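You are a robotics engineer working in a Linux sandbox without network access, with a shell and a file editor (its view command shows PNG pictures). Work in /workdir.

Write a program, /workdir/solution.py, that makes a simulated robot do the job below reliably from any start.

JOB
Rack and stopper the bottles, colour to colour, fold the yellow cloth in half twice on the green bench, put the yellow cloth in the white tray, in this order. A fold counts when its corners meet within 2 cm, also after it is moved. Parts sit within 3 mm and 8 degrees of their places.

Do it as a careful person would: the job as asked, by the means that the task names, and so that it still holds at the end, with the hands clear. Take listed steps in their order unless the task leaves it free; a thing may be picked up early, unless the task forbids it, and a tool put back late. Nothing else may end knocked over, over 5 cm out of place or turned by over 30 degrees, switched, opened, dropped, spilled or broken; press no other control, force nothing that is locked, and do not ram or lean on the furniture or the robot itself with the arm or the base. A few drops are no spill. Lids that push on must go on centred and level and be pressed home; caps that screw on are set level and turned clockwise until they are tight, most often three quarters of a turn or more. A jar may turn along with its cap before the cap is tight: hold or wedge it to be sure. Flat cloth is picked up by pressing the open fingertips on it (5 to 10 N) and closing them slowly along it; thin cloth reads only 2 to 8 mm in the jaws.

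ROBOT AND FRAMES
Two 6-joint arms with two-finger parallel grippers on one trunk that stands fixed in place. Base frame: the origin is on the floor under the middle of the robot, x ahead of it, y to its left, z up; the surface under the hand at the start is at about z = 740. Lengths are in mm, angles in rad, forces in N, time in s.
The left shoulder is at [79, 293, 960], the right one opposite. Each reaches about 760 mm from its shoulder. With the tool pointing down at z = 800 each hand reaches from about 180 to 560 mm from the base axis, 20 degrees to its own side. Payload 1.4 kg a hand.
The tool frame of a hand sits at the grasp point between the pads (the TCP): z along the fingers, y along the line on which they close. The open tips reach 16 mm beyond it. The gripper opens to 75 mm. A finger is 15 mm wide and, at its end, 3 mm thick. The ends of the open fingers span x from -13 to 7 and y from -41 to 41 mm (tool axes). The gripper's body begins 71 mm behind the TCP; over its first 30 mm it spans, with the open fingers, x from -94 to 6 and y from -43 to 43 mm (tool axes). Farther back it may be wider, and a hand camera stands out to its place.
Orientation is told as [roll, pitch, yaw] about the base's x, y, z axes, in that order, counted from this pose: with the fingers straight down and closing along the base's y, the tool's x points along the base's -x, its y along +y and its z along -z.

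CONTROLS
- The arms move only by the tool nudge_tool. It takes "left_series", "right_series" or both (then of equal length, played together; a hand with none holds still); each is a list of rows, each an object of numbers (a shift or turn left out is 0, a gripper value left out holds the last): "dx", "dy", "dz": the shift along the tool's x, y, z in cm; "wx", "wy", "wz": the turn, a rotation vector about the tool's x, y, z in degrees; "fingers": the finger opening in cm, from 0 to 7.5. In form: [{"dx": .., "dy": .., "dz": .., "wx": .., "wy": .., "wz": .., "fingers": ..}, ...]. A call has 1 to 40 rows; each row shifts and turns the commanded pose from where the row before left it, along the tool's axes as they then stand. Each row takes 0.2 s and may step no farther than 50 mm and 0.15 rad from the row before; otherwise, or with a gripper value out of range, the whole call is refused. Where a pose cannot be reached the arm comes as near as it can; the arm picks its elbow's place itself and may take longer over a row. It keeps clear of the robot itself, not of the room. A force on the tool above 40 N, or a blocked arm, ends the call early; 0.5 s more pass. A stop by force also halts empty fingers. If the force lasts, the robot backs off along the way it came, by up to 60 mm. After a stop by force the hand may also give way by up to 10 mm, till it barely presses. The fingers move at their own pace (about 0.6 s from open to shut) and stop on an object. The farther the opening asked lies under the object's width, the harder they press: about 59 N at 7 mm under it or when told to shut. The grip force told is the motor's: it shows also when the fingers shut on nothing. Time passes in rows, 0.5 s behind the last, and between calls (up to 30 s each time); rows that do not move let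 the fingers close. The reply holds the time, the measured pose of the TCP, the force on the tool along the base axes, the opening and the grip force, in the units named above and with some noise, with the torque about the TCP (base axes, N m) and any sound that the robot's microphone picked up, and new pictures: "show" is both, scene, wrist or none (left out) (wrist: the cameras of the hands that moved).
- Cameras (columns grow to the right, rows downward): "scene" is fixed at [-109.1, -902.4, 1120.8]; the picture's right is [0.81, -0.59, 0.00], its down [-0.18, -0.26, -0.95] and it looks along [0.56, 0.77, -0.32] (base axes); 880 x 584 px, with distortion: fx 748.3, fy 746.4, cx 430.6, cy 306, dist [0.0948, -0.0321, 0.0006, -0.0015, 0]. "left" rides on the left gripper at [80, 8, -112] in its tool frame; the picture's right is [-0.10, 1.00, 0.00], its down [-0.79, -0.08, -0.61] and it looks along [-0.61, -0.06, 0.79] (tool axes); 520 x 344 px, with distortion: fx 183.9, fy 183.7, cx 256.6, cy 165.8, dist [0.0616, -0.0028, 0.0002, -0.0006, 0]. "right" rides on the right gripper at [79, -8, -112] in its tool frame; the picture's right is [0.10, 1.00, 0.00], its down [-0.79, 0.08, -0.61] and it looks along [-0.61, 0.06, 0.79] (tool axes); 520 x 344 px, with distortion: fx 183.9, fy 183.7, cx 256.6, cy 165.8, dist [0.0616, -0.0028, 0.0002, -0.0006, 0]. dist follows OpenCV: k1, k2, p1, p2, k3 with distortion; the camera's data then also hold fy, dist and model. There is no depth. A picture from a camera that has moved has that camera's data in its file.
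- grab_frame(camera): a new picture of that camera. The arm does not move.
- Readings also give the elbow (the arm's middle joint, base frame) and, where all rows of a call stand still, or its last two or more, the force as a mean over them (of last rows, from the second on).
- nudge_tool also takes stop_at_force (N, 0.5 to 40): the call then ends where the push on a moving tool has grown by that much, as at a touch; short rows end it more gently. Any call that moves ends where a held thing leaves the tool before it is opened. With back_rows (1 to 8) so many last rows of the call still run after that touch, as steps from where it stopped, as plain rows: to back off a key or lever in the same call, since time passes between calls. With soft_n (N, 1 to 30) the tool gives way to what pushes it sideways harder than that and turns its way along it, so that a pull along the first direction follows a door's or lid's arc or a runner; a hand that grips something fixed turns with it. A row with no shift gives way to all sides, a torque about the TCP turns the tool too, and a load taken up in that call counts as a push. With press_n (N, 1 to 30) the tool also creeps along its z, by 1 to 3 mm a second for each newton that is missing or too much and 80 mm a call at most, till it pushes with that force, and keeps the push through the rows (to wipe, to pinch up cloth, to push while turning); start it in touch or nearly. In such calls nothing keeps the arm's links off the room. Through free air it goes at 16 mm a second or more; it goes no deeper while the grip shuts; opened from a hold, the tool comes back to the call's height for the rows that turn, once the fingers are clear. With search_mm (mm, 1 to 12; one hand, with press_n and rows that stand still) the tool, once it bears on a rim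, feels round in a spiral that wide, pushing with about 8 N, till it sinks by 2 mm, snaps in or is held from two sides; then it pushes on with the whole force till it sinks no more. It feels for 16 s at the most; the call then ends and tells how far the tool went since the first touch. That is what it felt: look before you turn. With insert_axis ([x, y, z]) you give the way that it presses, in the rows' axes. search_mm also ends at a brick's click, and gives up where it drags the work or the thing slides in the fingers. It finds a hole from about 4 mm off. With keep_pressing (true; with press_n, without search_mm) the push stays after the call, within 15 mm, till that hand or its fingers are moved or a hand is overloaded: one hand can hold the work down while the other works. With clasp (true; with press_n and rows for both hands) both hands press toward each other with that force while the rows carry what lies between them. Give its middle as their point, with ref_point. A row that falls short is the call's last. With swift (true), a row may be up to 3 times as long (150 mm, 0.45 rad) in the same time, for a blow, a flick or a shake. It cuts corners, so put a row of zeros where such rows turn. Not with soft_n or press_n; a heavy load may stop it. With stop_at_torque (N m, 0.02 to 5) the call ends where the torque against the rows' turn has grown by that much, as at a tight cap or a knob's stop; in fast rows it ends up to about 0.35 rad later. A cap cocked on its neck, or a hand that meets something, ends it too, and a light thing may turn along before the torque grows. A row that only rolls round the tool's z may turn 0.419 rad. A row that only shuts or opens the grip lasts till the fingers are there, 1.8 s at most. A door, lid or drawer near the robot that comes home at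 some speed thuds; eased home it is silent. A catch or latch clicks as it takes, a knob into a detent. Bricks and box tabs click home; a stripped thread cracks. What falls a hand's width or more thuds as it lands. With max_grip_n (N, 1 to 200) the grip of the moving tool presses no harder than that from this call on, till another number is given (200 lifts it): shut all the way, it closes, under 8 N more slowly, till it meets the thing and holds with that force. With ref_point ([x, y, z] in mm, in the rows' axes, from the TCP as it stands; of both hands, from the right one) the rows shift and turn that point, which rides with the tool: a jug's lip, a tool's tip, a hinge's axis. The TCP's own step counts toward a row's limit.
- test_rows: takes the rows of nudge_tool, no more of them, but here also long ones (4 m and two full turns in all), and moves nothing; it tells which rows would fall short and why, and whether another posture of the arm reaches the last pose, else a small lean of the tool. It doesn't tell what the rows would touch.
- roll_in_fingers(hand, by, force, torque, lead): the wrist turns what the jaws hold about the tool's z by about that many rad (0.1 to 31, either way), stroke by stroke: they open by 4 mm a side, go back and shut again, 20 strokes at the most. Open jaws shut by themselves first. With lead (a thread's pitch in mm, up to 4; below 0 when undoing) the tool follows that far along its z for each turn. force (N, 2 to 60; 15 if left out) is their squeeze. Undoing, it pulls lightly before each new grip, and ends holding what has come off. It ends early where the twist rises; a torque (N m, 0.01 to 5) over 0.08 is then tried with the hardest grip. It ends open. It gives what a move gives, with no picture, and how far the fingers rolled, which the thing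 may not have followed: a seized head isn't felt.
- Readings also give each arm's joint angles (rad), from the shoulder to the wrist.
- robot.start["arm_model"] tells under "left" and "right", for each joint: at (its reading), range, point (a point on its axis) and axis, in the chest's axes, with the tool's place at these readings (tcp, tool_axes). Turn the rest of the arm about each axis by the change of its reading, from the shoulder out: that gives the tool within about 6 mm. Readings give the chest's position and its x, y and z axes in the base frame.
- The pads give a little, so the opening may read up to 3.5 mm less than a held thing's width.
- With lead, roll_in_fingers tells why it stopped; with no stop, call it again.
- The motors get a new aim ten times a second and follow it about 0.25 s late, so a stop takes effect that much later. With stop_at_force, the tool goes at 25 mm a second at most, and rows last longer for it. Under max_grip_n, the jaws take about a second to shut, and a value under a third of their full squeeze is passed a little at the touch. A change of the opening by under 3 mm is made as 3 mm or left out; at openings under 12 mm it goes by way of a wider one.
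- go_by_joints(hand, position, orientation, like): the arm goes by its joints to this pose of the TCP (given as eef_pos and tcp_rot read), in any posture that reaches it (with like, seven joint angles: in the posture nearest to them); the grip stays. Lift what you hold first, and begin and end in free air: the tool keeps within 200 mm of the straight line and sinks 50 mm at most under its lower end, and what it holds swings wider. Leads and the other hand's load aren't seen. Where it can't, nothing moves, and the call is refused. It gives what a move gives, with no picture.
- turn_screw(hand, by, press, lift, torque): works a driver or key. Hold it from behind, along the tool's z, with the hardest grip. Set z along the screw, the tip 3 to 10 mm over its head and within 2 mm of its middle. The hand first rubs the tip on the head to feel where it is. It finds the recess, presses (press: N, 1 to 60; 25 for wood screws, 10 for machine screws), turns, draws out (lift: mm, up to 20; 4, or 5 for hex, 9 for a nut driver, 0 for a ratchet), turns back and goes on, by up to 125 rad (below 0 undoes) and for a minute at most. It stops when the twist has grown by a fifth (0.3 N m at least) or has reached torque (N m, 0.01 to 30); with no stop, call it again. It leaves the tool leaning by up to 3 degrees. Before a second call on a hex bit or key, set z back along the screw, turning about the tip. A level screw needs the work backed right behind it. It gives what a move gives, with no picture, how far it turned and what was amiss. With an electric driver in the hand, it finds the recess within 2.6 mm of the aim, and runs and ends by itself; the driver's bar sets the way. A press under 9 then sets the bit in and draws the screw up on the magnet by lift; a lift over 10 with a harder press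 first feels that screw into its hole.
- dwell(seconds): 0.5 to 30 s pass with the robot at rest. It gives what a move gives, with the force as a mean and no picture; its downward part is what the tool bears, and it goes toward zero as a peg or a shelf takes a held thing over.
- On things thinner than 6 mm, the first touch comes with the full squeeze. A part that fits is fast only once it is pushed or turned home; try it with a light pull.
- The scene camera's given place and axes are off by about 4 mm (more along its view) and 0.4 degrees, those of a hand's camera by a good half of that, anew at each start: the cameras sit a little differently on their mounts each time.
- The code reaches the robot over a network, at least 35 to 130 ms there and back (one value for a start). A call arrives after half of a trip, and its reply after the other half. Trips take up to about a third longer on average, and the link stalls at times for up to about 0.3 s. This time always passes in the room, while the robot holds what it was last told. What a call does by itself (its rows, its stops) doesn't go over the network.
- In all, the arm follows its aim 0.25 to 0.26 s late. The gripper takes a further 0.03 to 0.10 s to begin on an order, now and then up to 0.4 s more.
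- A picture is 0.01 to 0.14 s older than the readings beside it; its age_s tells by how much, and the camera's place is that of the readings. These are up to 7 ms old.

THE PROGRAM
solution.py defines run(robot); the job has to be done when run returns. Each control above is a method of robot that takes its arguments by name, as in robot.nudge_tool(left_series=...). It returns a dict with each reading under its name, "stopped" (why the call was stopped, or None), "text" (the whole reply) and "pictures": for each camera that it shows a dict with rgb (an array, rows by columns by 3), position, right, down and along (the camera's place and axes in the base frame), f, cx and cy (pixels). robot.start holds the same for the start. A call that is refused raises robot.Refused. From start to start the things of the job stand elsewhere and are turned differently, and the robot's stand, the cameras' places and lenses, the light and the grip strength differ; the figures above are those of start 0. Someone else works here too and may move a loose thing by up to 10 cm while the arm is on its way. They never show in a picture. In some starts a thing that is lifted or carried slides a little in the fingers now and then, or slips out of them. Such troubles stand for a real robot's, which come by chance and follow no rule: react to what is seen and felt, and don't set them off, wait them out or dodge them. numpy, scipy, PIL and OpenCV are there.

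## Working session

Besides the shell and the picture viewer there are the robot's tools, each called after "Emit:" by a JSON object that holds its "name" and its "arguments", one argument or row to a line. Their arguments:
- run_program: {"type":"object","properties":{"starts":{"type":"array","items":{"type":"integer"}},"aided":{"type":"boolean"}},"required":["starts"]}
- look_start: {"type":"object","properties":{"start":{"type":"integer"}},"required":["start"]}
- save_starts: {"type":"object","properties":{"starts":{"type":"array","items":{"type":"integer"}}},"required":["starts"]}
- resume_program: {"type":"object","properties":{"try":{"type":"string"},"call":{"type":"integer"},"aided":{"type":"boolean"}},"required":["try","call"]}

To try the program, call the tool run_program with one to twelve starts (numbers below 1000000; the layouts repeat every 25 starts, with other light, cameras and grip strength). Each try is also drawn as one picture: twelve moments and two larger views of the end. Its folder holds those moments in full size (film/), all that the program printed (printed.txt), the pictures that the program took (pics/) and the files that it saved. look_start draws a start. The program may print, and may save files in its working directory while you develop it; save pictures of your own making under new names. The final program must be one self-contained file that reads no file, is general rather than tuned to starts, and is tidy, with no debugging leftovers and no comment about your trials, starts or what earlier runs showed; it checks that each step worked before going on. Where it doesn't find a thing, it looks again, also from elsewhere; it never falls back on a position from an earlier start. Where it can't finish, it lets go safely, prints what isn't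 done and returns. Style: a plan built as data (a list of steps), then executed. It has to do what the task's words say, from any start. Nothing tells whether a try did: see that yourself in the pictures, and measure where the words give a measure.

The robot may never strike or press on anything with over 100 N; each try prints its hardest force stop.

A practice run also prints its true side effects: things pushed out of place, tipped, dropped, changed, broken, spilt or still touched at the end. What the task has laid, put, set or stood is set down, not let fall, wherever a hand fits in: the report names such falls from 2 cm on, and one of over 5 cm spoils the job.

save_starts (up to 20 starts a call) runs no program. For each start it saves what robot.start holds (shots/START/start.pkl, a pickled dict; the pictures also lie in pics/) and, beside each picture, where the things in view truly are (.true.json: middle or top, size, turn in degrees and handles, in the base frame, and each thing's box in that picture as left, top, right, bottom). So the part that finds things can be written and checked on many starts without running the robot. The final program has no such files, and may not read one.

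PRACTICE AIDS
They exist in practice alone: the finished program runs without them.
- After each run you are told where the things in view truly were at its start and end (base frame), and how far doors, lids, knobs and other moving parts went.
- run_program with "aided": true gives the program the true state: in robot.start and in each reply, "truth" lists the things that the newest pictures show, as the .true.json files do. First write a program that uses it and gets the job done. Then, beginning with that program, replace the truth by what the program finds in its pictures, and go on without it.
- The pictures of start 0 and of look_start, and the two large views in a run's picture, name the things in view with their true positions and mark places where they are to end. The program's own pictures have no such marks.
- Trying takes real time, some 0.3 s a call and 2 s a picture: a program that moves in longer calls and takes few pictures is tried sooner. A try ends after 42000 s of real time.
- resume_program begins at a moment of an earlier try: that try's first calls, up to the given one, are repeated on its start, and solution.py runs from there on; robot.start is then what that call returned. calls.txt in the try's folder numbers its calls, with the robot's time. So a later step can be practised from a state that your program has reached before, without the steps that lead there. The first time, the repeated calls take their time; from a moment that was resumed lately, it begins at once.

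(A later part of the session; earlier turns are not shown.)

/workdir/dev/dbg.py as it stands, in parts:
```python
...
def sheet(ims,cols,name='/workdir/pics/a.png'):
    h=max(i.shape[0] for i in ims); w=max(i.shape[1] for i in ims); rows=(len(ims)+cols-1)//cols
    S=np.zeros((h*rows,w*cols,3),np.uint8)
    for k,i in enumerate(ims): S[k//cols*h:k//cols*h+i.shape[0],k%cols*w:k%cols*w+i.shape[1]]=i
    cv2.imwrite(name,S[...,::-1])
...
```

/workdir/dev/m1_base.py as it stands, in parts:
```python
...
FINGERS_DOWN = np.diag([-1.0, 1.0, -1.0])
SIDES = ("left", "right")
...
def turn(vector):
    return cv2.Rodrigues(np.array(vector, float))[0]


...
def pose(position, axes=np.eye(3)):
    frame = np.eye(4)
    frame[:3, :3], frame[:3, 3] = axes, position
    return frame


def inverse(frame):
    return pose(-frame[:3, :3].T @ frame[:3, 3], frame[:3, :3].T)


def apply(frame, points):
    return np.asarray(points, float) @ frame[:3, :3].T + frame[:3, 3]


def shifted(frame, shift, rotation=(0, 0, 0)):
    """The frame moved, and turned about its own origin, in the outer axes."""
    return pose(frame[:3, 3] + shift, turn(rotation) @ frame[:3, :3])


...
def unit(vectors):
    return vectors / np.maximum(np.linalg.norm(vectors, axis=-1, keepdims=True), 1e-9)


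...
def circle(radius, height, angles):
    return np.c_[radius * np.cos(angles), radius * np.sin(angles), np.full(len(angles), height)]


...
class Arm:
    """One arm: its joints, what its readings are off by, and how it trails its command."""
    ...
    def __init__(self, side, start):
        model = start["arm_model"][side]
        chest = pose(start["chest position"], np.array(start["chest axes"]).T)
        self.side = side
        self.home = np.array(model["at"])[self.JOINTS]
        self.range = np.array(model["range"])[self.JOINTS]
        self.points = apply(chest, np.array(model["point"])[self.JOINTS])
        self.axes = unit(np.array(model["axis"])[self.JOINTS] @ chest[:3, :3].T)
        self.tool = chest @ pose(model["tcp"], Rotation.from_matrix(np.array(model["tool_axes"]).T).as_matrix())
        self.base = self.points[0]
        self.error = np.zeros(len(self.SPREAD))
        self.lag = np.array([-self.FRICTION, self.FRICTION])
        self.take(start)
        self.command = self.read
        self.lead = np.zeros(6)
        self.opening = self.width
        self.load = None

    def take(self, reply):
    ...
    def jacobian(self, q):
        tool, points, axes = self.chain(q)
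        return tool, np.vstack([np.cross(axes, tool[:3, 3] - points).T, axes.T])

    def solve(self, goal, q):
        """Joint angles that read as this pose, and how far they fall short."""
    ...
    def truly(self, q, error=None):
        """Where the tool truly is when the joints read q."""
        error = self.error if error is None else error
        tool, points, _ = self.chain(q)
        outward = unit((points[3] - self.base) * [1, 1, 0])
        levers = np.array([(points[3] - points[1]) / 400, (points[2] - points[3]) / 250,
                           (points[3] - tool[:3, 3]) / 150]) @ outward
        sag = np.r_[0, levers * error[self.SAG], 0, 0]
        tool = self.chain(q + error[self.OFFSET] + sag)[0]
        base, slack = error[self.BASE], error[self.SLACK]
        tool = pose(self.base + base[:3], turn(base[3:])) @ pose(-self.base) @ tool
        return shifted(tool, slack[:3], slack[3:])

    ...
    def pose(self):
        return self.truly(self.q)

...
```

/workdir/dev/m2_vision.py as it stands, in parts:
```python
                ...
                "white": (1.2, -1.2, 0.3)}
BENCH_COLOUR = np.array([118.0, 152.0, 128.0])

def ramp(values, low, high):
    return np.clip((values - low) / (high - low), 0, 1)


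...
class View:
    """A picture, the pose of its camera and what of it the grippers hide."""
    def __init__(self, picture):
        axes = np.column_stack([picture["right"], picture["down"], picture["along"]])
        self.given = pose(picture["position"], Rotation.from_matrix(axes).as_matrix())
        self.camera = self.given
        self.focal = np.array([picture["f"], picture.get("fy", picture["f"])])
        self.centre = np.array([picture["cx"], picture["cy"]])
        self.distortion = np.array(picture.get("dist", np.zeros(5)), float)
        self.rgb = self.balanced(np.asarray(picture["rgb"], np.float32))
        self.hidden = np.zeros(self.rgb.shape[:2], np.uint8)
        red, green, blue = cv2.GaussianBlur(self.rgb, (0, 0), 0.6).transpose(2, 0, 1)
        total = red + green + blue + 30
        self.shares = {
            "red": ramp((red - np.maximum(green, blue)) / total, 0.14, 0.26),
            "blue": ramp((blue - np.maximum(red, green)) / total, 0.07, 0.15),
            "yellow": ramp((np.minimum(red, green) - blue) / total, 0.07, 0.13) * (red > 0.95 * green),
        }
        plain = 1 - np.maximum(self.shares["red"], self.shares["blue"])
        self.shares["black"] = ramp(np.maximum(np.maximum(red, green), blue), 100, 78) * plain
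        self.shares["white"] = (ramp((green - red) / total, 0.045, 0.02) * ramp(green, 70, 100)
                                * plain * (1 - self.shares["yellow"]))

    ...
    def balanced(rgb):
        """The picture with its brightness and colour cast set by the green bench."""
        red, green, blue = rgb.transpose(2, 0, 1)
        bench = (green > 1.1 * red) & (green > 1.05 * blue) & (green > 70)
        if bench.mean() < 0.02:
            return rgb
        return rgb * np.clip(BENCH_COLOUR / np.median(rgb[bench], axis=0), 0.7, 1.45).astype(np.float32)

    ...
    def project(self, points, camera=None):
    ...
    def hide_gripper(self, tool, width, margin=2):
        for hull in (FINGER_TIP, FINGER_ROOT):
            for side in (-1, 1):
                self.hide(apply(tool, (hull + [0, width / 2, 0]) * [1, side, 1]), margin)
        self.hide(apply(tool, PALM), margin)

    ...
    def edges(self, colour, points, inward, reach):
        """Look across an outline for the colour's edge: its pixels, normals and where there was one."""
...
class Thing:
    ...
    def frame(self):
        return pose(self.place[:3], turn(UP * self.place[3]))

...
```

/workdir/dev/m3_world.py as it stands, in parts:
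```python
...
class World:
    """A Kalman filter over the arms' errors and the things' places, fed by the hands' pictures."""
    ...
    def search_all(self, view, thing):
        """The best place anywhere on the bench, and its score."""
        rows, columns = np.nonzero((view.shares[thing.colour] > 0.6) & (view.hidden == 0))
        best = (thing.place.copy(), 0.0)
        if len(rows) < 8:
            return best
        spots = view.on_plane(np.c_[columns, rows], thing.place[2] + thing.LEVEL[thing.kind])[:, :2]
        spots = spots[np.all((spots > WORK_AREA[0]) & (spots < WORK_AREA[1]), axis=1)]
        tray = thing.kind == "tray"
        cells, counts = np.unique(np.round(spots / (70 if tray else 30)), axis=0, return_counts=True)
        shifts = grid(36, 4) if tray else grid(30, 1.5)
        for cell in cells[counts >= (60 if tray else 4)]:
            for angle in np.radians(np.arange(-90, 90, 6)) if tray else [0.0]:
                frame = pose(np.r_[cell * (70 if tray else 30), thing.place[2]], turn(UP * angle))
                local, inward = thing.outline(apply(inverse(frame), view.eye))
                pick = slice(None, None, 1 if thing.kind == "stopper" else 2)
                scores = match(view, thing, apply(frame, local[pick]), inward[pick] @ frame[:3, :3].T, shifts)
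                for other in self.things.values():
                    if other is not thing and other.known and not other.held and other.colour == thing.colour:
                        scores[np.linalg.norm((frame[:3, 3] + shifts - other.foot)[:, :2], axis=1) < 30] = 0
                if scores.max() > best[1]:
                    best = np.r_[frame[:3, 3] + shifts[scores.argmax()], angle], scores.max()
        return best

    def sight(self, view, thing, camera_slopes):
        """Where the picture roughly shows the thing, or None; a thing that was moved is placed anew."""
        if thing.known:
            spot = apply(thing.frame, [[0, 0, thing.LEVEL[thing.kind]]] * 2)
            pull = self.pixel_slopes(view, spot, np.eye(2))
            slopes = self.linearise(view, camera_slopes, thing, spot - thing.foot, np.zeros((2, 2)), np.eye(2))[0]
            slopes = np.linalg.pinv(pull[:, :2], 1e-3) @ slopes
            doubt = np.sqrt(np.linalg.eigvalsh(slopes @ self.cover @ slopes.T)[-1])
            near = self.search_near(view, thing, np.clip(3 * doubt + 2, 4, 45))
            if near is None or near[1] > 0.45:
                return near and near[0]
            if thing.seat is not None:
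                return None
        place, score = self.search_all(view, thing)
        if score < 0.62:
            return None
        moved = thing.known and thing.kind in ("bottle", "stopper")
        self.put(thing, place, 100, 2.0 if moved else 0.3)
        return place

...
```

View /workdir/pics/a.png

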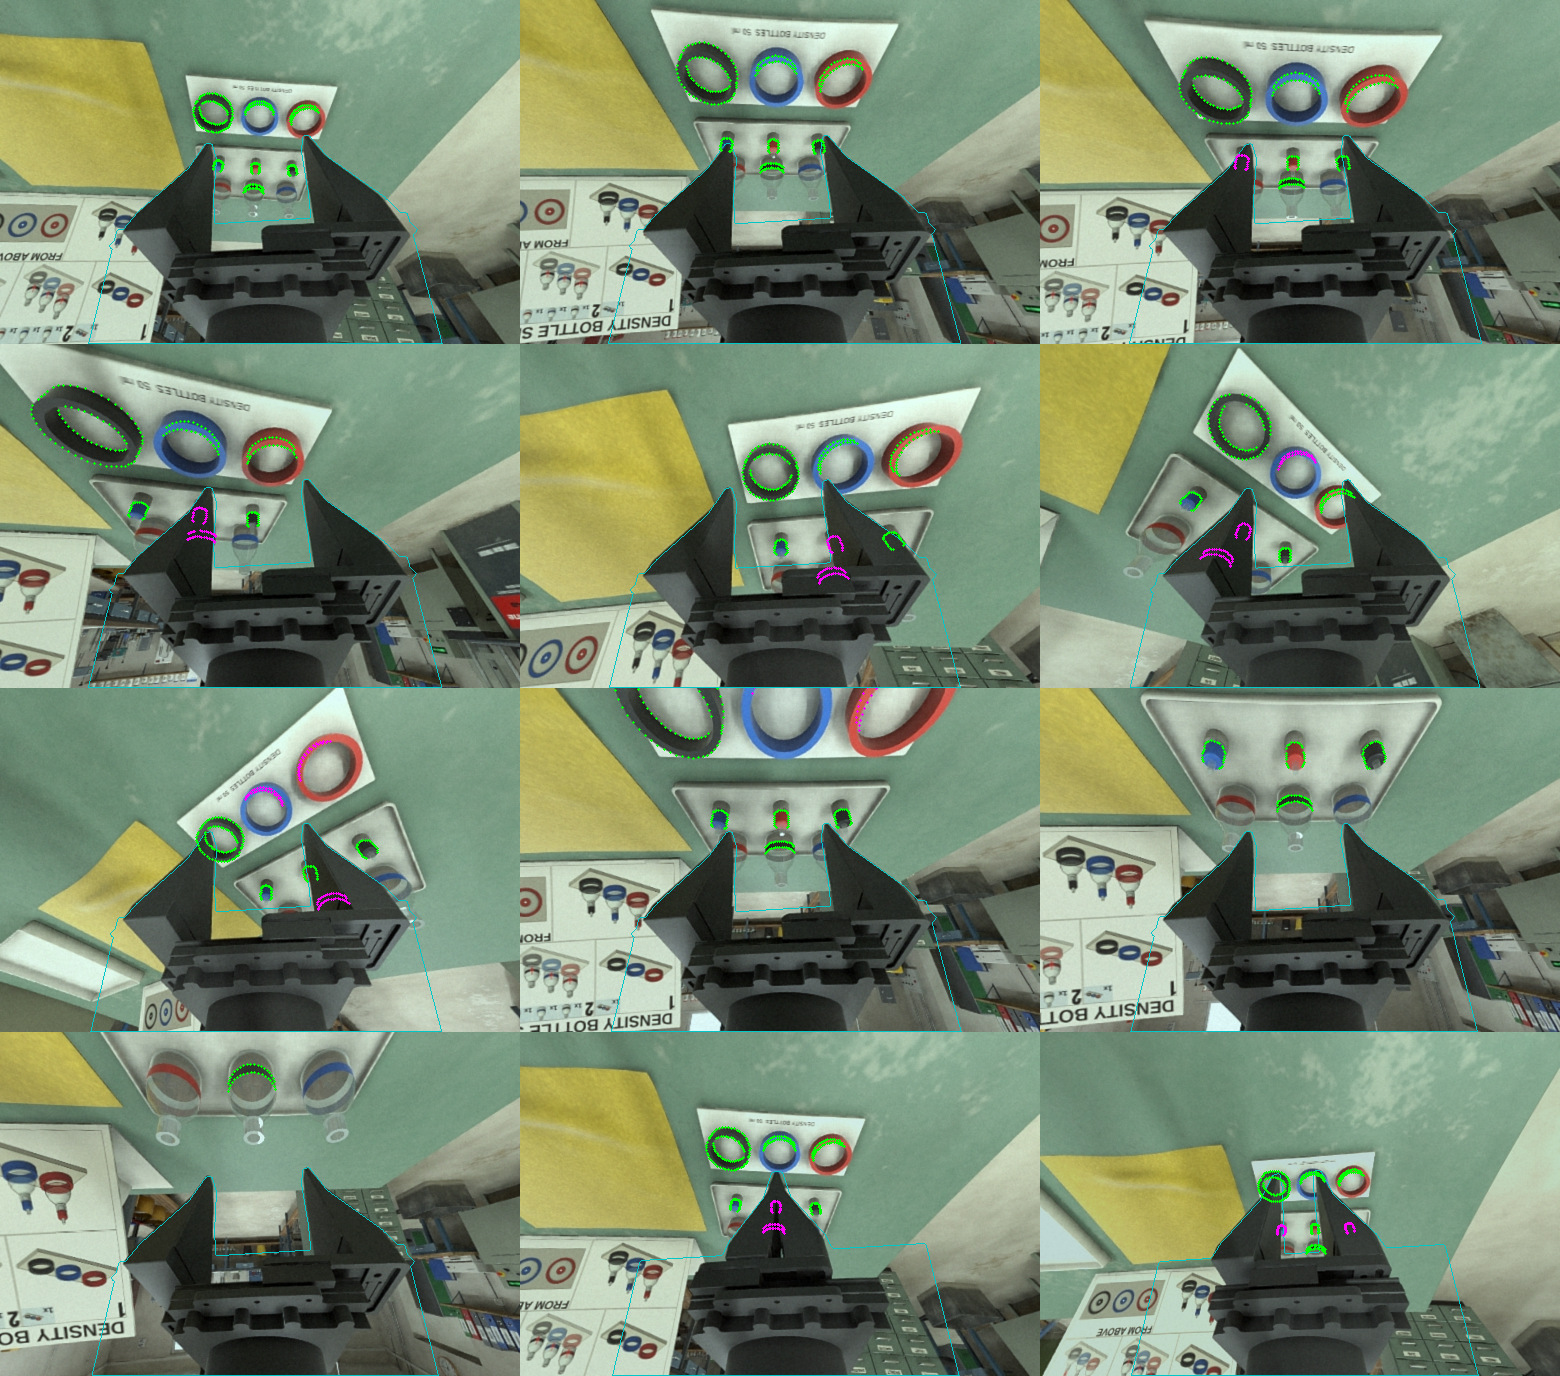

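```bash
cd /workdir/dev && python3 - <<'EOF'
import re
s=open('m1_base.py').read()
s=s.replace("""        tool = pose(self.base + base[:3], turn(base[3:])) @ pose(-self.base) @ tool
""","""        trim = self.trim @ np.r_[error[self.OFFSET], base[3:]]
        tool = pose(self.base + base[:3] - trim, turn(base[3:])) @ pose(-self.base) @ tool
""")
s=s.replace("""        self.error = np.zeros(len(self.SPREAD))
""","""        self.error = np.zeros(len(self.SPREAD))
        # The readings are nearly right in position in the middle of the reach, whatever the joints' offsets.
        middle = pose(self.base + [400, 0, -100], FINGERS_DOWN)
        self.trim = np.c_[self.jacobian(self.solve(middle, self.home)[0])[1][:3],
                          np.cross(np.eye(3), middle[:3, 3] - self.base).T]
""")
open('m1_base.py','w').write(s)
EOF
cat > t_s.py <<'EOF'
from dbg import *
L=pickle.load(open('../runs/002_start5/log.pkl','rb')); st=L[0][2]
arms={s:Arm(s,st) for s in SIDES}; W=World(arms); r=L[2][2]; a=arms['left']; a.take(r)
v=View(r['pictures']['left']); v.hide_gripper(a.pose,a.width)
for t in W.things.values(): print(t.name,*W.search_all(v,t))
ims=[cv2.resize(np.dstack([v.shares[c] for c in cs])[50:250,150:370]*255,None,fx=3,fy=3,interpolation=cv2.INTER_NEAREST).astype(np.uint8) for cs in (('red','black','blue'),('yellow','white','white'))]
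sheet(ims,2)
EOF
python3 t_s.py
```

```text
red ring [465.  445.5 740.    0. ] 0.5130294322967529
blue ring [462. 369. 740.   0.] 0.5778341293334961
black ring [462. 297. 740.   0.] 0.9296355474562872
red bottle [451.5 438.  744.    0. ] 0.8098957162154349
blue bottle [451.5 369.  744.    0. ] 0.7686556765907689
black bottle [657.  373.5 744.    0. ] 0.8857326507568359
red stopper [580.5 372.  744.    0. ] 0.638305778503418
blue stopper [577.5 294.  744.    0. ] 0.763873799641927
black stopper [579.  448.5 744.    0. ] 0.944852523803711
white tray [680. 370. 740.   0.] 0.30908025801181793
```

View /workdir/pics/a.png

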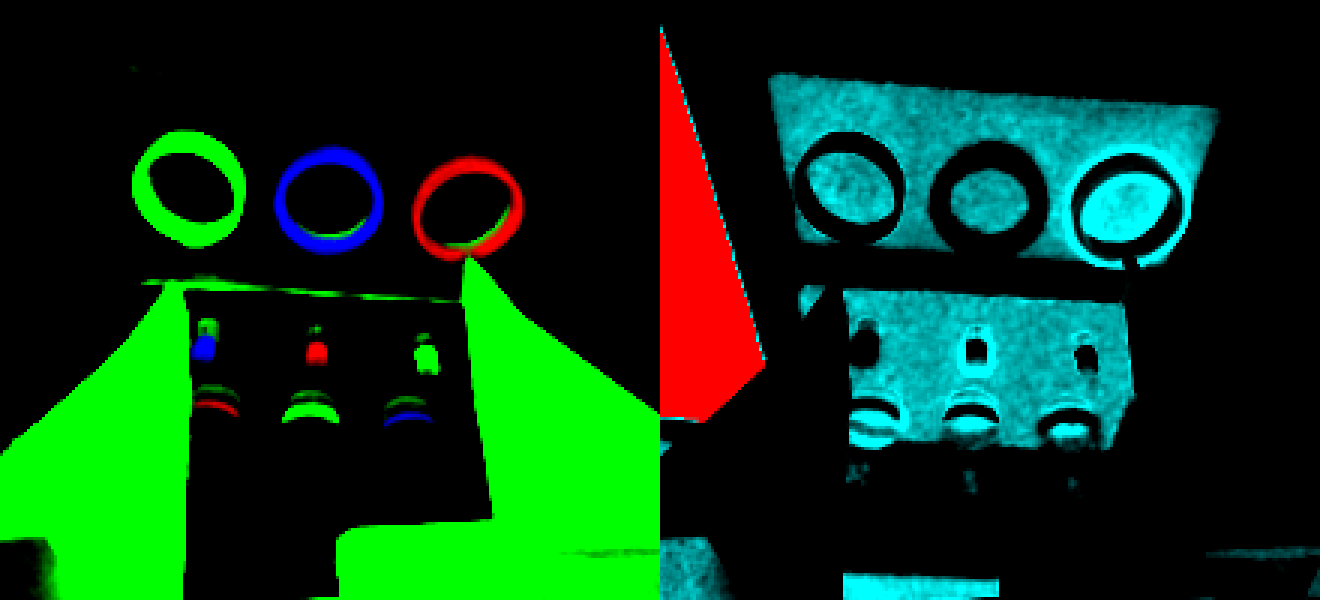

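```bash
cd /workdir/dev && cat > t_c.py <<'EOF'
from dbg import *
R=[]
for n in range(15):
    d=pickle.load(open(f'../shots/{n}/start.pkl','rb'))
    for c in ('left','right'):
        rgb=d['pictures'][c]['rgb'].astype(np.float32); r,g,b=cv2.GaussianBlur(rgb,(0,0),1).transpose(2,0,1)
        m=(g>1.08*r)&(g>1.03*b)&(g>70); B=np.median(rgb[m],0)
        w=(g>190)&(b>.8*g); Wt=np.median(rgb[w],0)
        y=(r>1.5*b)&(g>1.4*b)&(g>120); Y=np.median(rgb[y],0)
        red=(r>1.8*g)&(r>100); bl=(b>1.5*r)&(b>1.3*g)&(b>90)
        R.append(np.r_[B,Wt/B*150/(Wt[1]/B[1])/150*1,Y/B,np.median(rgb[red],0)/B,np.median(rgb[bl],0)/B,m.mean()])
R=np.array(R); print(np.nanmedian(R,0)); print(np.nanmin(R,0)); print(np.nanmax(R,0))
EOF
python3 t_c.py
```

```text
[125.5  145.5  122.5    1.19   1.     1.09   1.72   1.29   0.74   1.01   0.36   0.35   0.44   0.53   0.94   0.34]
[104.   124.   101.     1.14   1.     1.02   1.56   1.17   0.56   0.89   0.3    0.28   0.35   0.43   0.7    0.21]
[154.   171.   140.     1.22   1.     1.15   1.94   1.49   1.06   1.53   0.61   0.64   0.61   0.75   1.34   0.5 ]
numpy/_core/fromnumeric.py:3860: RuntimeWarning: Mean of empty slice.
  return _methods._mean(a, axis=axis, dtype=dtype,
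numpy/_core/_methods.py:136: RuntimeWarning: invalid value encountered in divide
  ret = um.true_divide(
```

```bash
cd /workdir/dev && python3 - <<'EOF'
s=open('m2_vision.py').read()
s=s.replace("[118.0, 152.0, 128.0]","[127.0, 150.0, 135.0]").replace("0.14, 0.26","0.06, 0.15").replace("0.07, 0.15),\n            \"yellow","0.025, 0.08),\n            \"yellow")
s=s.replace("(green > 1.1 * red) & (green > 1.05 * blue)","(green > 1.07 * red) & (green > 1.04 * blue)")
s=s.replace("""            "red": ramp((red - np.maximum(green, blue)) / total, 0.06, 0.15),""","""            "red": ramp((red - np.maximum(green, blue) - abs(green - blue)) / total, 0.05, 0.13),""")
s=s.replace("100, 78) * plain","95, 73) * plain").replace("0.045, 0.02)","0.038, 0.018)")
open('m2_vision.py','w').write(s)
s=open('m3_world.py').read()
s=s.replace("""                        scores[np.linalg.norm((frame[:3, 3] + shifts - other.foot)[:, :2], axis=1) < 30] = 0""","""                        apart = other.SOLIDS[other.kind][0][0] + thing.SOLIDS[thing.kind][0][0] + 6
                        scores[np.linalg.norm((frame[:3, 3] + shifts - other.foot)[:, :2], axis=1) < apart] = 0""")
s=s.replace("""        place, score = self.search_all(view, thing)
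""","""        if thing.kind in ("bottle", "stopper") and not self[thing.colour + " ring"].known:
            return None
        place, score = self.search_all(view, thing)
""")
open('m3_world.py','w').write(s)
EOF
python3 t_s.py; python3 t_w.py
```

```text
red ring [463.5 444.  740.    0. ] 0.8001562118530273
blue ring [463.5 370.5 740.    0. ] 0.8141597566150484
black ring [462. 297. 740.   0.] 0.9052878788539341
red bottle [654. 294. 744.   0.] 0.9409261116614709
blue bottle [660. 450. 744.   0.] 0.9114939037122225
black bottle [657. 372. 744.   0.] 0.9052044717889083
red stopper [577.5 370.5 744.    0. ] 0.9880232238769531
blue stopper [576. 297. 744.   0.] 0.9900624593098958
black stopper [579.  448.5 744.    0. ] 0.9247941589355468
white tray [664.   358.   740.    -1.57] 0.5265139625186012
1.41s XXXXXXXXX. corr [ 4.66 -3.01  2.19 -2.1   5.44  0.14] vs true [ 6.29 -2.19  3.67  0.07  0.63  0.93]
0.14s XXXXXXXXX. corr [ 0.04 -0.1  -2.62  0.21  0.02 -0.66] vs true [ 4.41 -1.06  2.05 -0.    0.41  0.19]
0.10s XXX.XXX.X. corr [-0.92 -0.25  0.44  0.09 -0.24  0.02] vs true [ 2.02 -1.15  1.28  0.    0.26  0.19]
0.11s XXXXX..XX. corr [-0.73 -3.07 -0.64 -0.02  0.12 -0.21] vs true [ 0.39 -1.37  0.99  0.03  0.18  0.29]
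0.10s XXX....XX. corr [-0.18  1.33 -1.5  -0.2  -0.35  0.03] vs true [ 0.38 -0.75  1.46 -0.12  0.3   0.05]
0.09s XXXX...XX. corr [-1.23 -0.45 -1.73  0.11  0.34 -0.26] vs true [-0.34 -0.12  1.32 -0.1   0.26  0.12]
0.10s XXX.X.XXX. corr [-0.66  0.49  0.24 -0.21 -0.04  0.27] vs true [-0.08 -0.88  1.74  0.14  0.4   0.02]
0.10s XXX..XXXX. corr [ 0.35 -1.03 -0.08  0.04 -0.07 -0.17] vs true [-0.93 -0.5   0.65 -0.01  0.11  0.23]
0.08s ...XXXXXX. corr [-0.24  1.35  1.17  0.03  0.1   0.07] vs true [ 0.04 -0.45  1.11 -0.04  0.33 -0.05]
0.06s ...XXX.... corr [-0.75 -0.02 -0.17 -0.01  0.02  0.03] vs true [ 1.33 -0.93  1.75  0.07  0.77  0.06]
0.09s XXXX...XX. corr [ 0.69 -0.85  0.23  0.02  0.16 -0.29] vs true 
0.10s XXXX.XXX.. corr [ 1.    1.41  0.4   0.08 -0.14  0.36] vs true 
red ring True [-0.87 -0.06] 740.2; blue ring True [-0.88 -0.44] 740.3; black ring True [-0.97 -0.76] 740.1; red bottle True [-0.62 -0.83] 743.9; blue bottle True [-0.36 -0.58] 743.9; black bottle True [-0.59 -0.72] 744.0; red stopper True [-0.3  -0.48] 744.0; blue stopper True [-0.36 -0.94] 743.8; black stopper True [-0.22 -0.27] 743.8; white tray False [-510.  290.] 740.0; [-0.17  0.28  0.71  4.6  -0.8  -1.1   0.09 -0.11 -0.62] [0.63 0.27 3.39] [ 0.89 -0.04 -0.61]
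```

```bash
cd /workdir/dev && cat > t_f.py <<'EOF'
from dbg import *
ims=[]
for n in range(15):
    d=pickle.load(open(f'../shots/{n}/start.pkl','rb'))
    for c in ('left','right'):
        a=Arm(c,d); v=View(d['pictures'][c]); out=[]
        for sg in (-1,1):
            p=v.project(apply(a.read,[6,sg*39,16])); x,y=p.round().astype(int)
            I=cv2.resize(np.clip(v.rgb[y-8:y+22,x-12:x+12],0,255).astype(np.uint8),None,fx=5,fy=5,interpolation=cv2.INTER_CUBIC)
            for P in ([6,0,16],[6,3,16],[6,8,-15],[6,5.5,0],[-8,0,16],[-14,0,0]):
                q=(v.project(apply(a.read,(np.array(P)+[0,37.5,0])*[1,sg,1]))-[x-12,y-8]+.5)*5-.5
                cv2.circle(I,tuple(q.round().astype(int)),2,(255,0,0),-1)
            ims.append(I)
sheet(ims,12)
EOF
python3 t_f.py
```

```text
(no output)
```

View /workdir/pics/a.png

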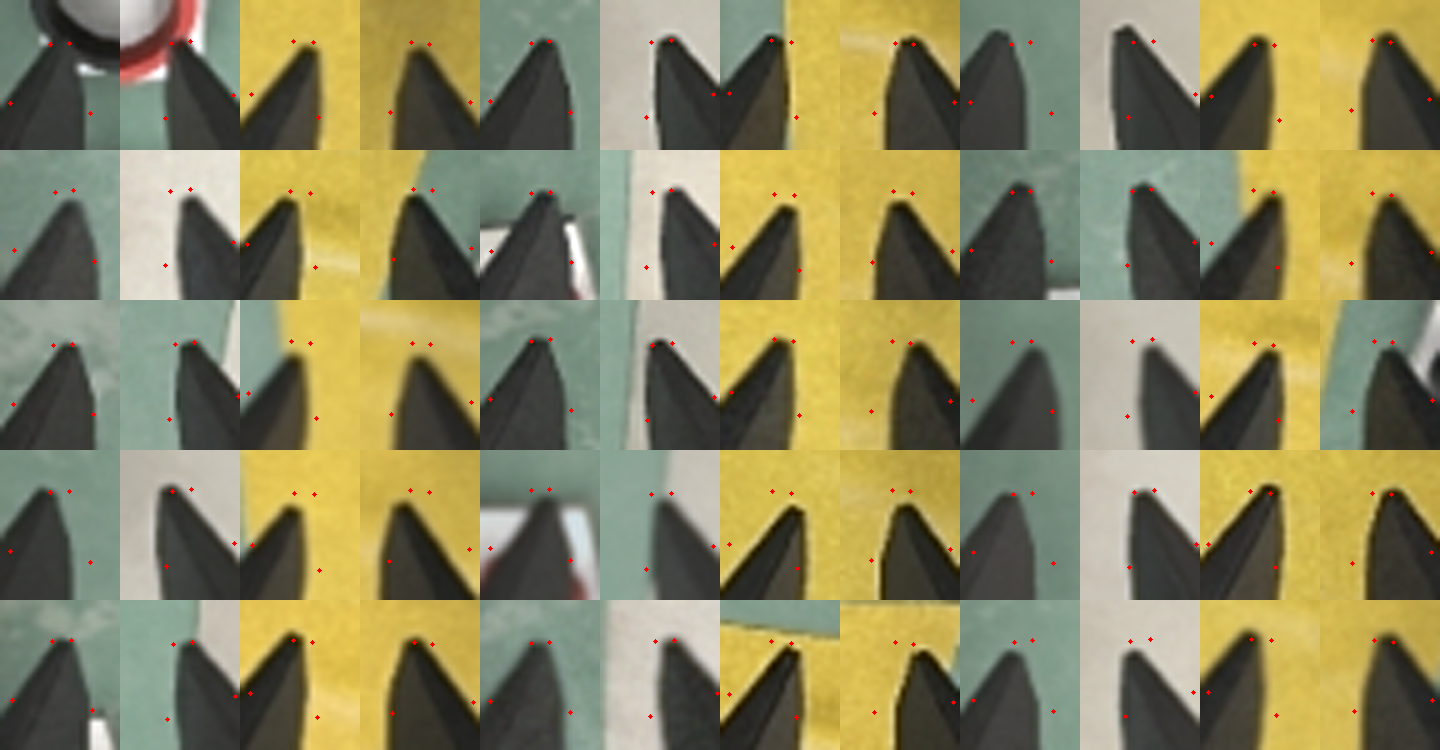

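```bash
cd /workdir/dev && cat > t_f2.py <<'EOF'
from dbg import *
from scipy.optimize import least_squares
V=[]
for n in range(15):
    d=pickle.load(open(f'../shots/{n}/start.pkl','rb'))
    for c in ('left','right'):
        a=Arm(c,d); v=View(d['pictures'][c]); v.mount=inverse(a.read)@v.given; v.camera=v.mount; v.w=a.width; V.append(v)
def model(p,w):
    z=np.linspace(12,-6,7); f=np.linspace(0,1,7)
    outer=np.c_[np.full(7,6.),p[0]+f*(p[1]-p[0]),z]; inner=np.c_[p[2]+f*(p[3]-p[2]),np.zeros(7),z]; tip=np.array([[p[4],1.2,16],[p[4],1.8,16]])
    P=np.vstack([outer,inner,tip])+[0,w/2,0]; N=np.vstack([np.tile([0,-1,-.15],(7,1)),np.tile([0,1,0],(7,1)),[[-1,0,0]]*2])
    return np.vstack([P,P*[1,-1,1]]),np.vstack([N,N*[1,-1,1]])
p=np.array([3.6,6.2,-8,-20,6.]); M=np.zeros((len(V),3))
for reach in (6,4,2,1.5):
    E=[]
    for v,m in zip(V,M):
        v.camera=shifted(v.mount,m); P,N=model(p,v.w)
        ray=unit(P-v.eye); tang=np.vstack([np.tile([0,.15,-1],(7,1)),np.tile([-.7,0,-1],(7,1)),[[0,1,0]]*2]); tang=np.vstack([tang,tang*[1,-1,1]])
        I=unit(np.cross(tang,ray)); I*=np.sign((I*N).sum(1))[:,None]
        E.append(v.edges('black',P,I,reach))
    def res(x):
        out=[]
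        for v,e,m in zip(V,E,x[5:].reshape(-1,3)):
            out.append((((v.project(model(x[:5],v.w)[0],shifted(v.mount,m))-e[0])*e[1]).sum(1))[e[2]])
        return np.r_[np.concatenate(out),x[5:].reshape(-1,3).mean(0)*.7,x[5:]*.02]
    s=least_squares(res,np.r_[p,M.ravel()],loss='soft_l1',f_scale=.3); p=s.x[:5]; M=s.x[5:].reshape(-1,3)
    print(p,np.median(np.abs(s.fun)),M.mean(0),M.std(0))
r=np.array([np.where(e[2],((v.project(model(p,v.w)[0],shifted(v.mount,m))-e[0])*e[1]).sum(1),np.nan) for v,e,m in zip(V,E,M)])
print(np.nanmedian(r,0)); print(np.nanstd(r,0)); print(M[10:12])
EOF
python3 t_f2.py
```

```text
[  2.87   6.07  -8.54 -22.95   4.78] 0.06776977632703891 [-0.73 -0.11 -0.12] [1.61 1.26 1.56]
[  2.83   6.04  -8.68 -22.98   5.  ] 0.06167792836355984 [-0.76 -0.11 -0.02] [1.6  1.27 1.59]
[  2.82   6.03  -8.72 -22.98   4.99] 0.06207567008395262 [-0.77 -0.11 -0.02] [1.6  1.27 1.58]
[  2.82   6.03  -8.72 -22.98   4.99] 0.06206912869559948 [-0.76 -0.11 -0.02] [1.6  1.27 1.58]
[-0.02 -0.03 -0.01  0.02 -0.   -0.01  0.   -0.13 -0.02  0.02  0.13  0.1  -0.04 -0.17  0.02  0.07  0.02  0.03  0.02 -0.01 -0.01 -0.01  0.01 -0.13 -0.04  0.09  0.13  0.11 -0.03 -0.16 -0.02  0.05]
[0.07 0.06 0.06 0.08 0.06 0.05 0.09 0.11 0.1  0.11 0.09 0.07 0.1  0.12 0.19 0.17 0.05 0.08 0.08 0.07 0.07 0.14 0.17 0.18 0.2  0.16 0.16 0.12 0.14 0.34 0.18 0.15]
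[[-1.49  0.13 -1.59]
 [ 0.11 -1.59 -1.08]]
```

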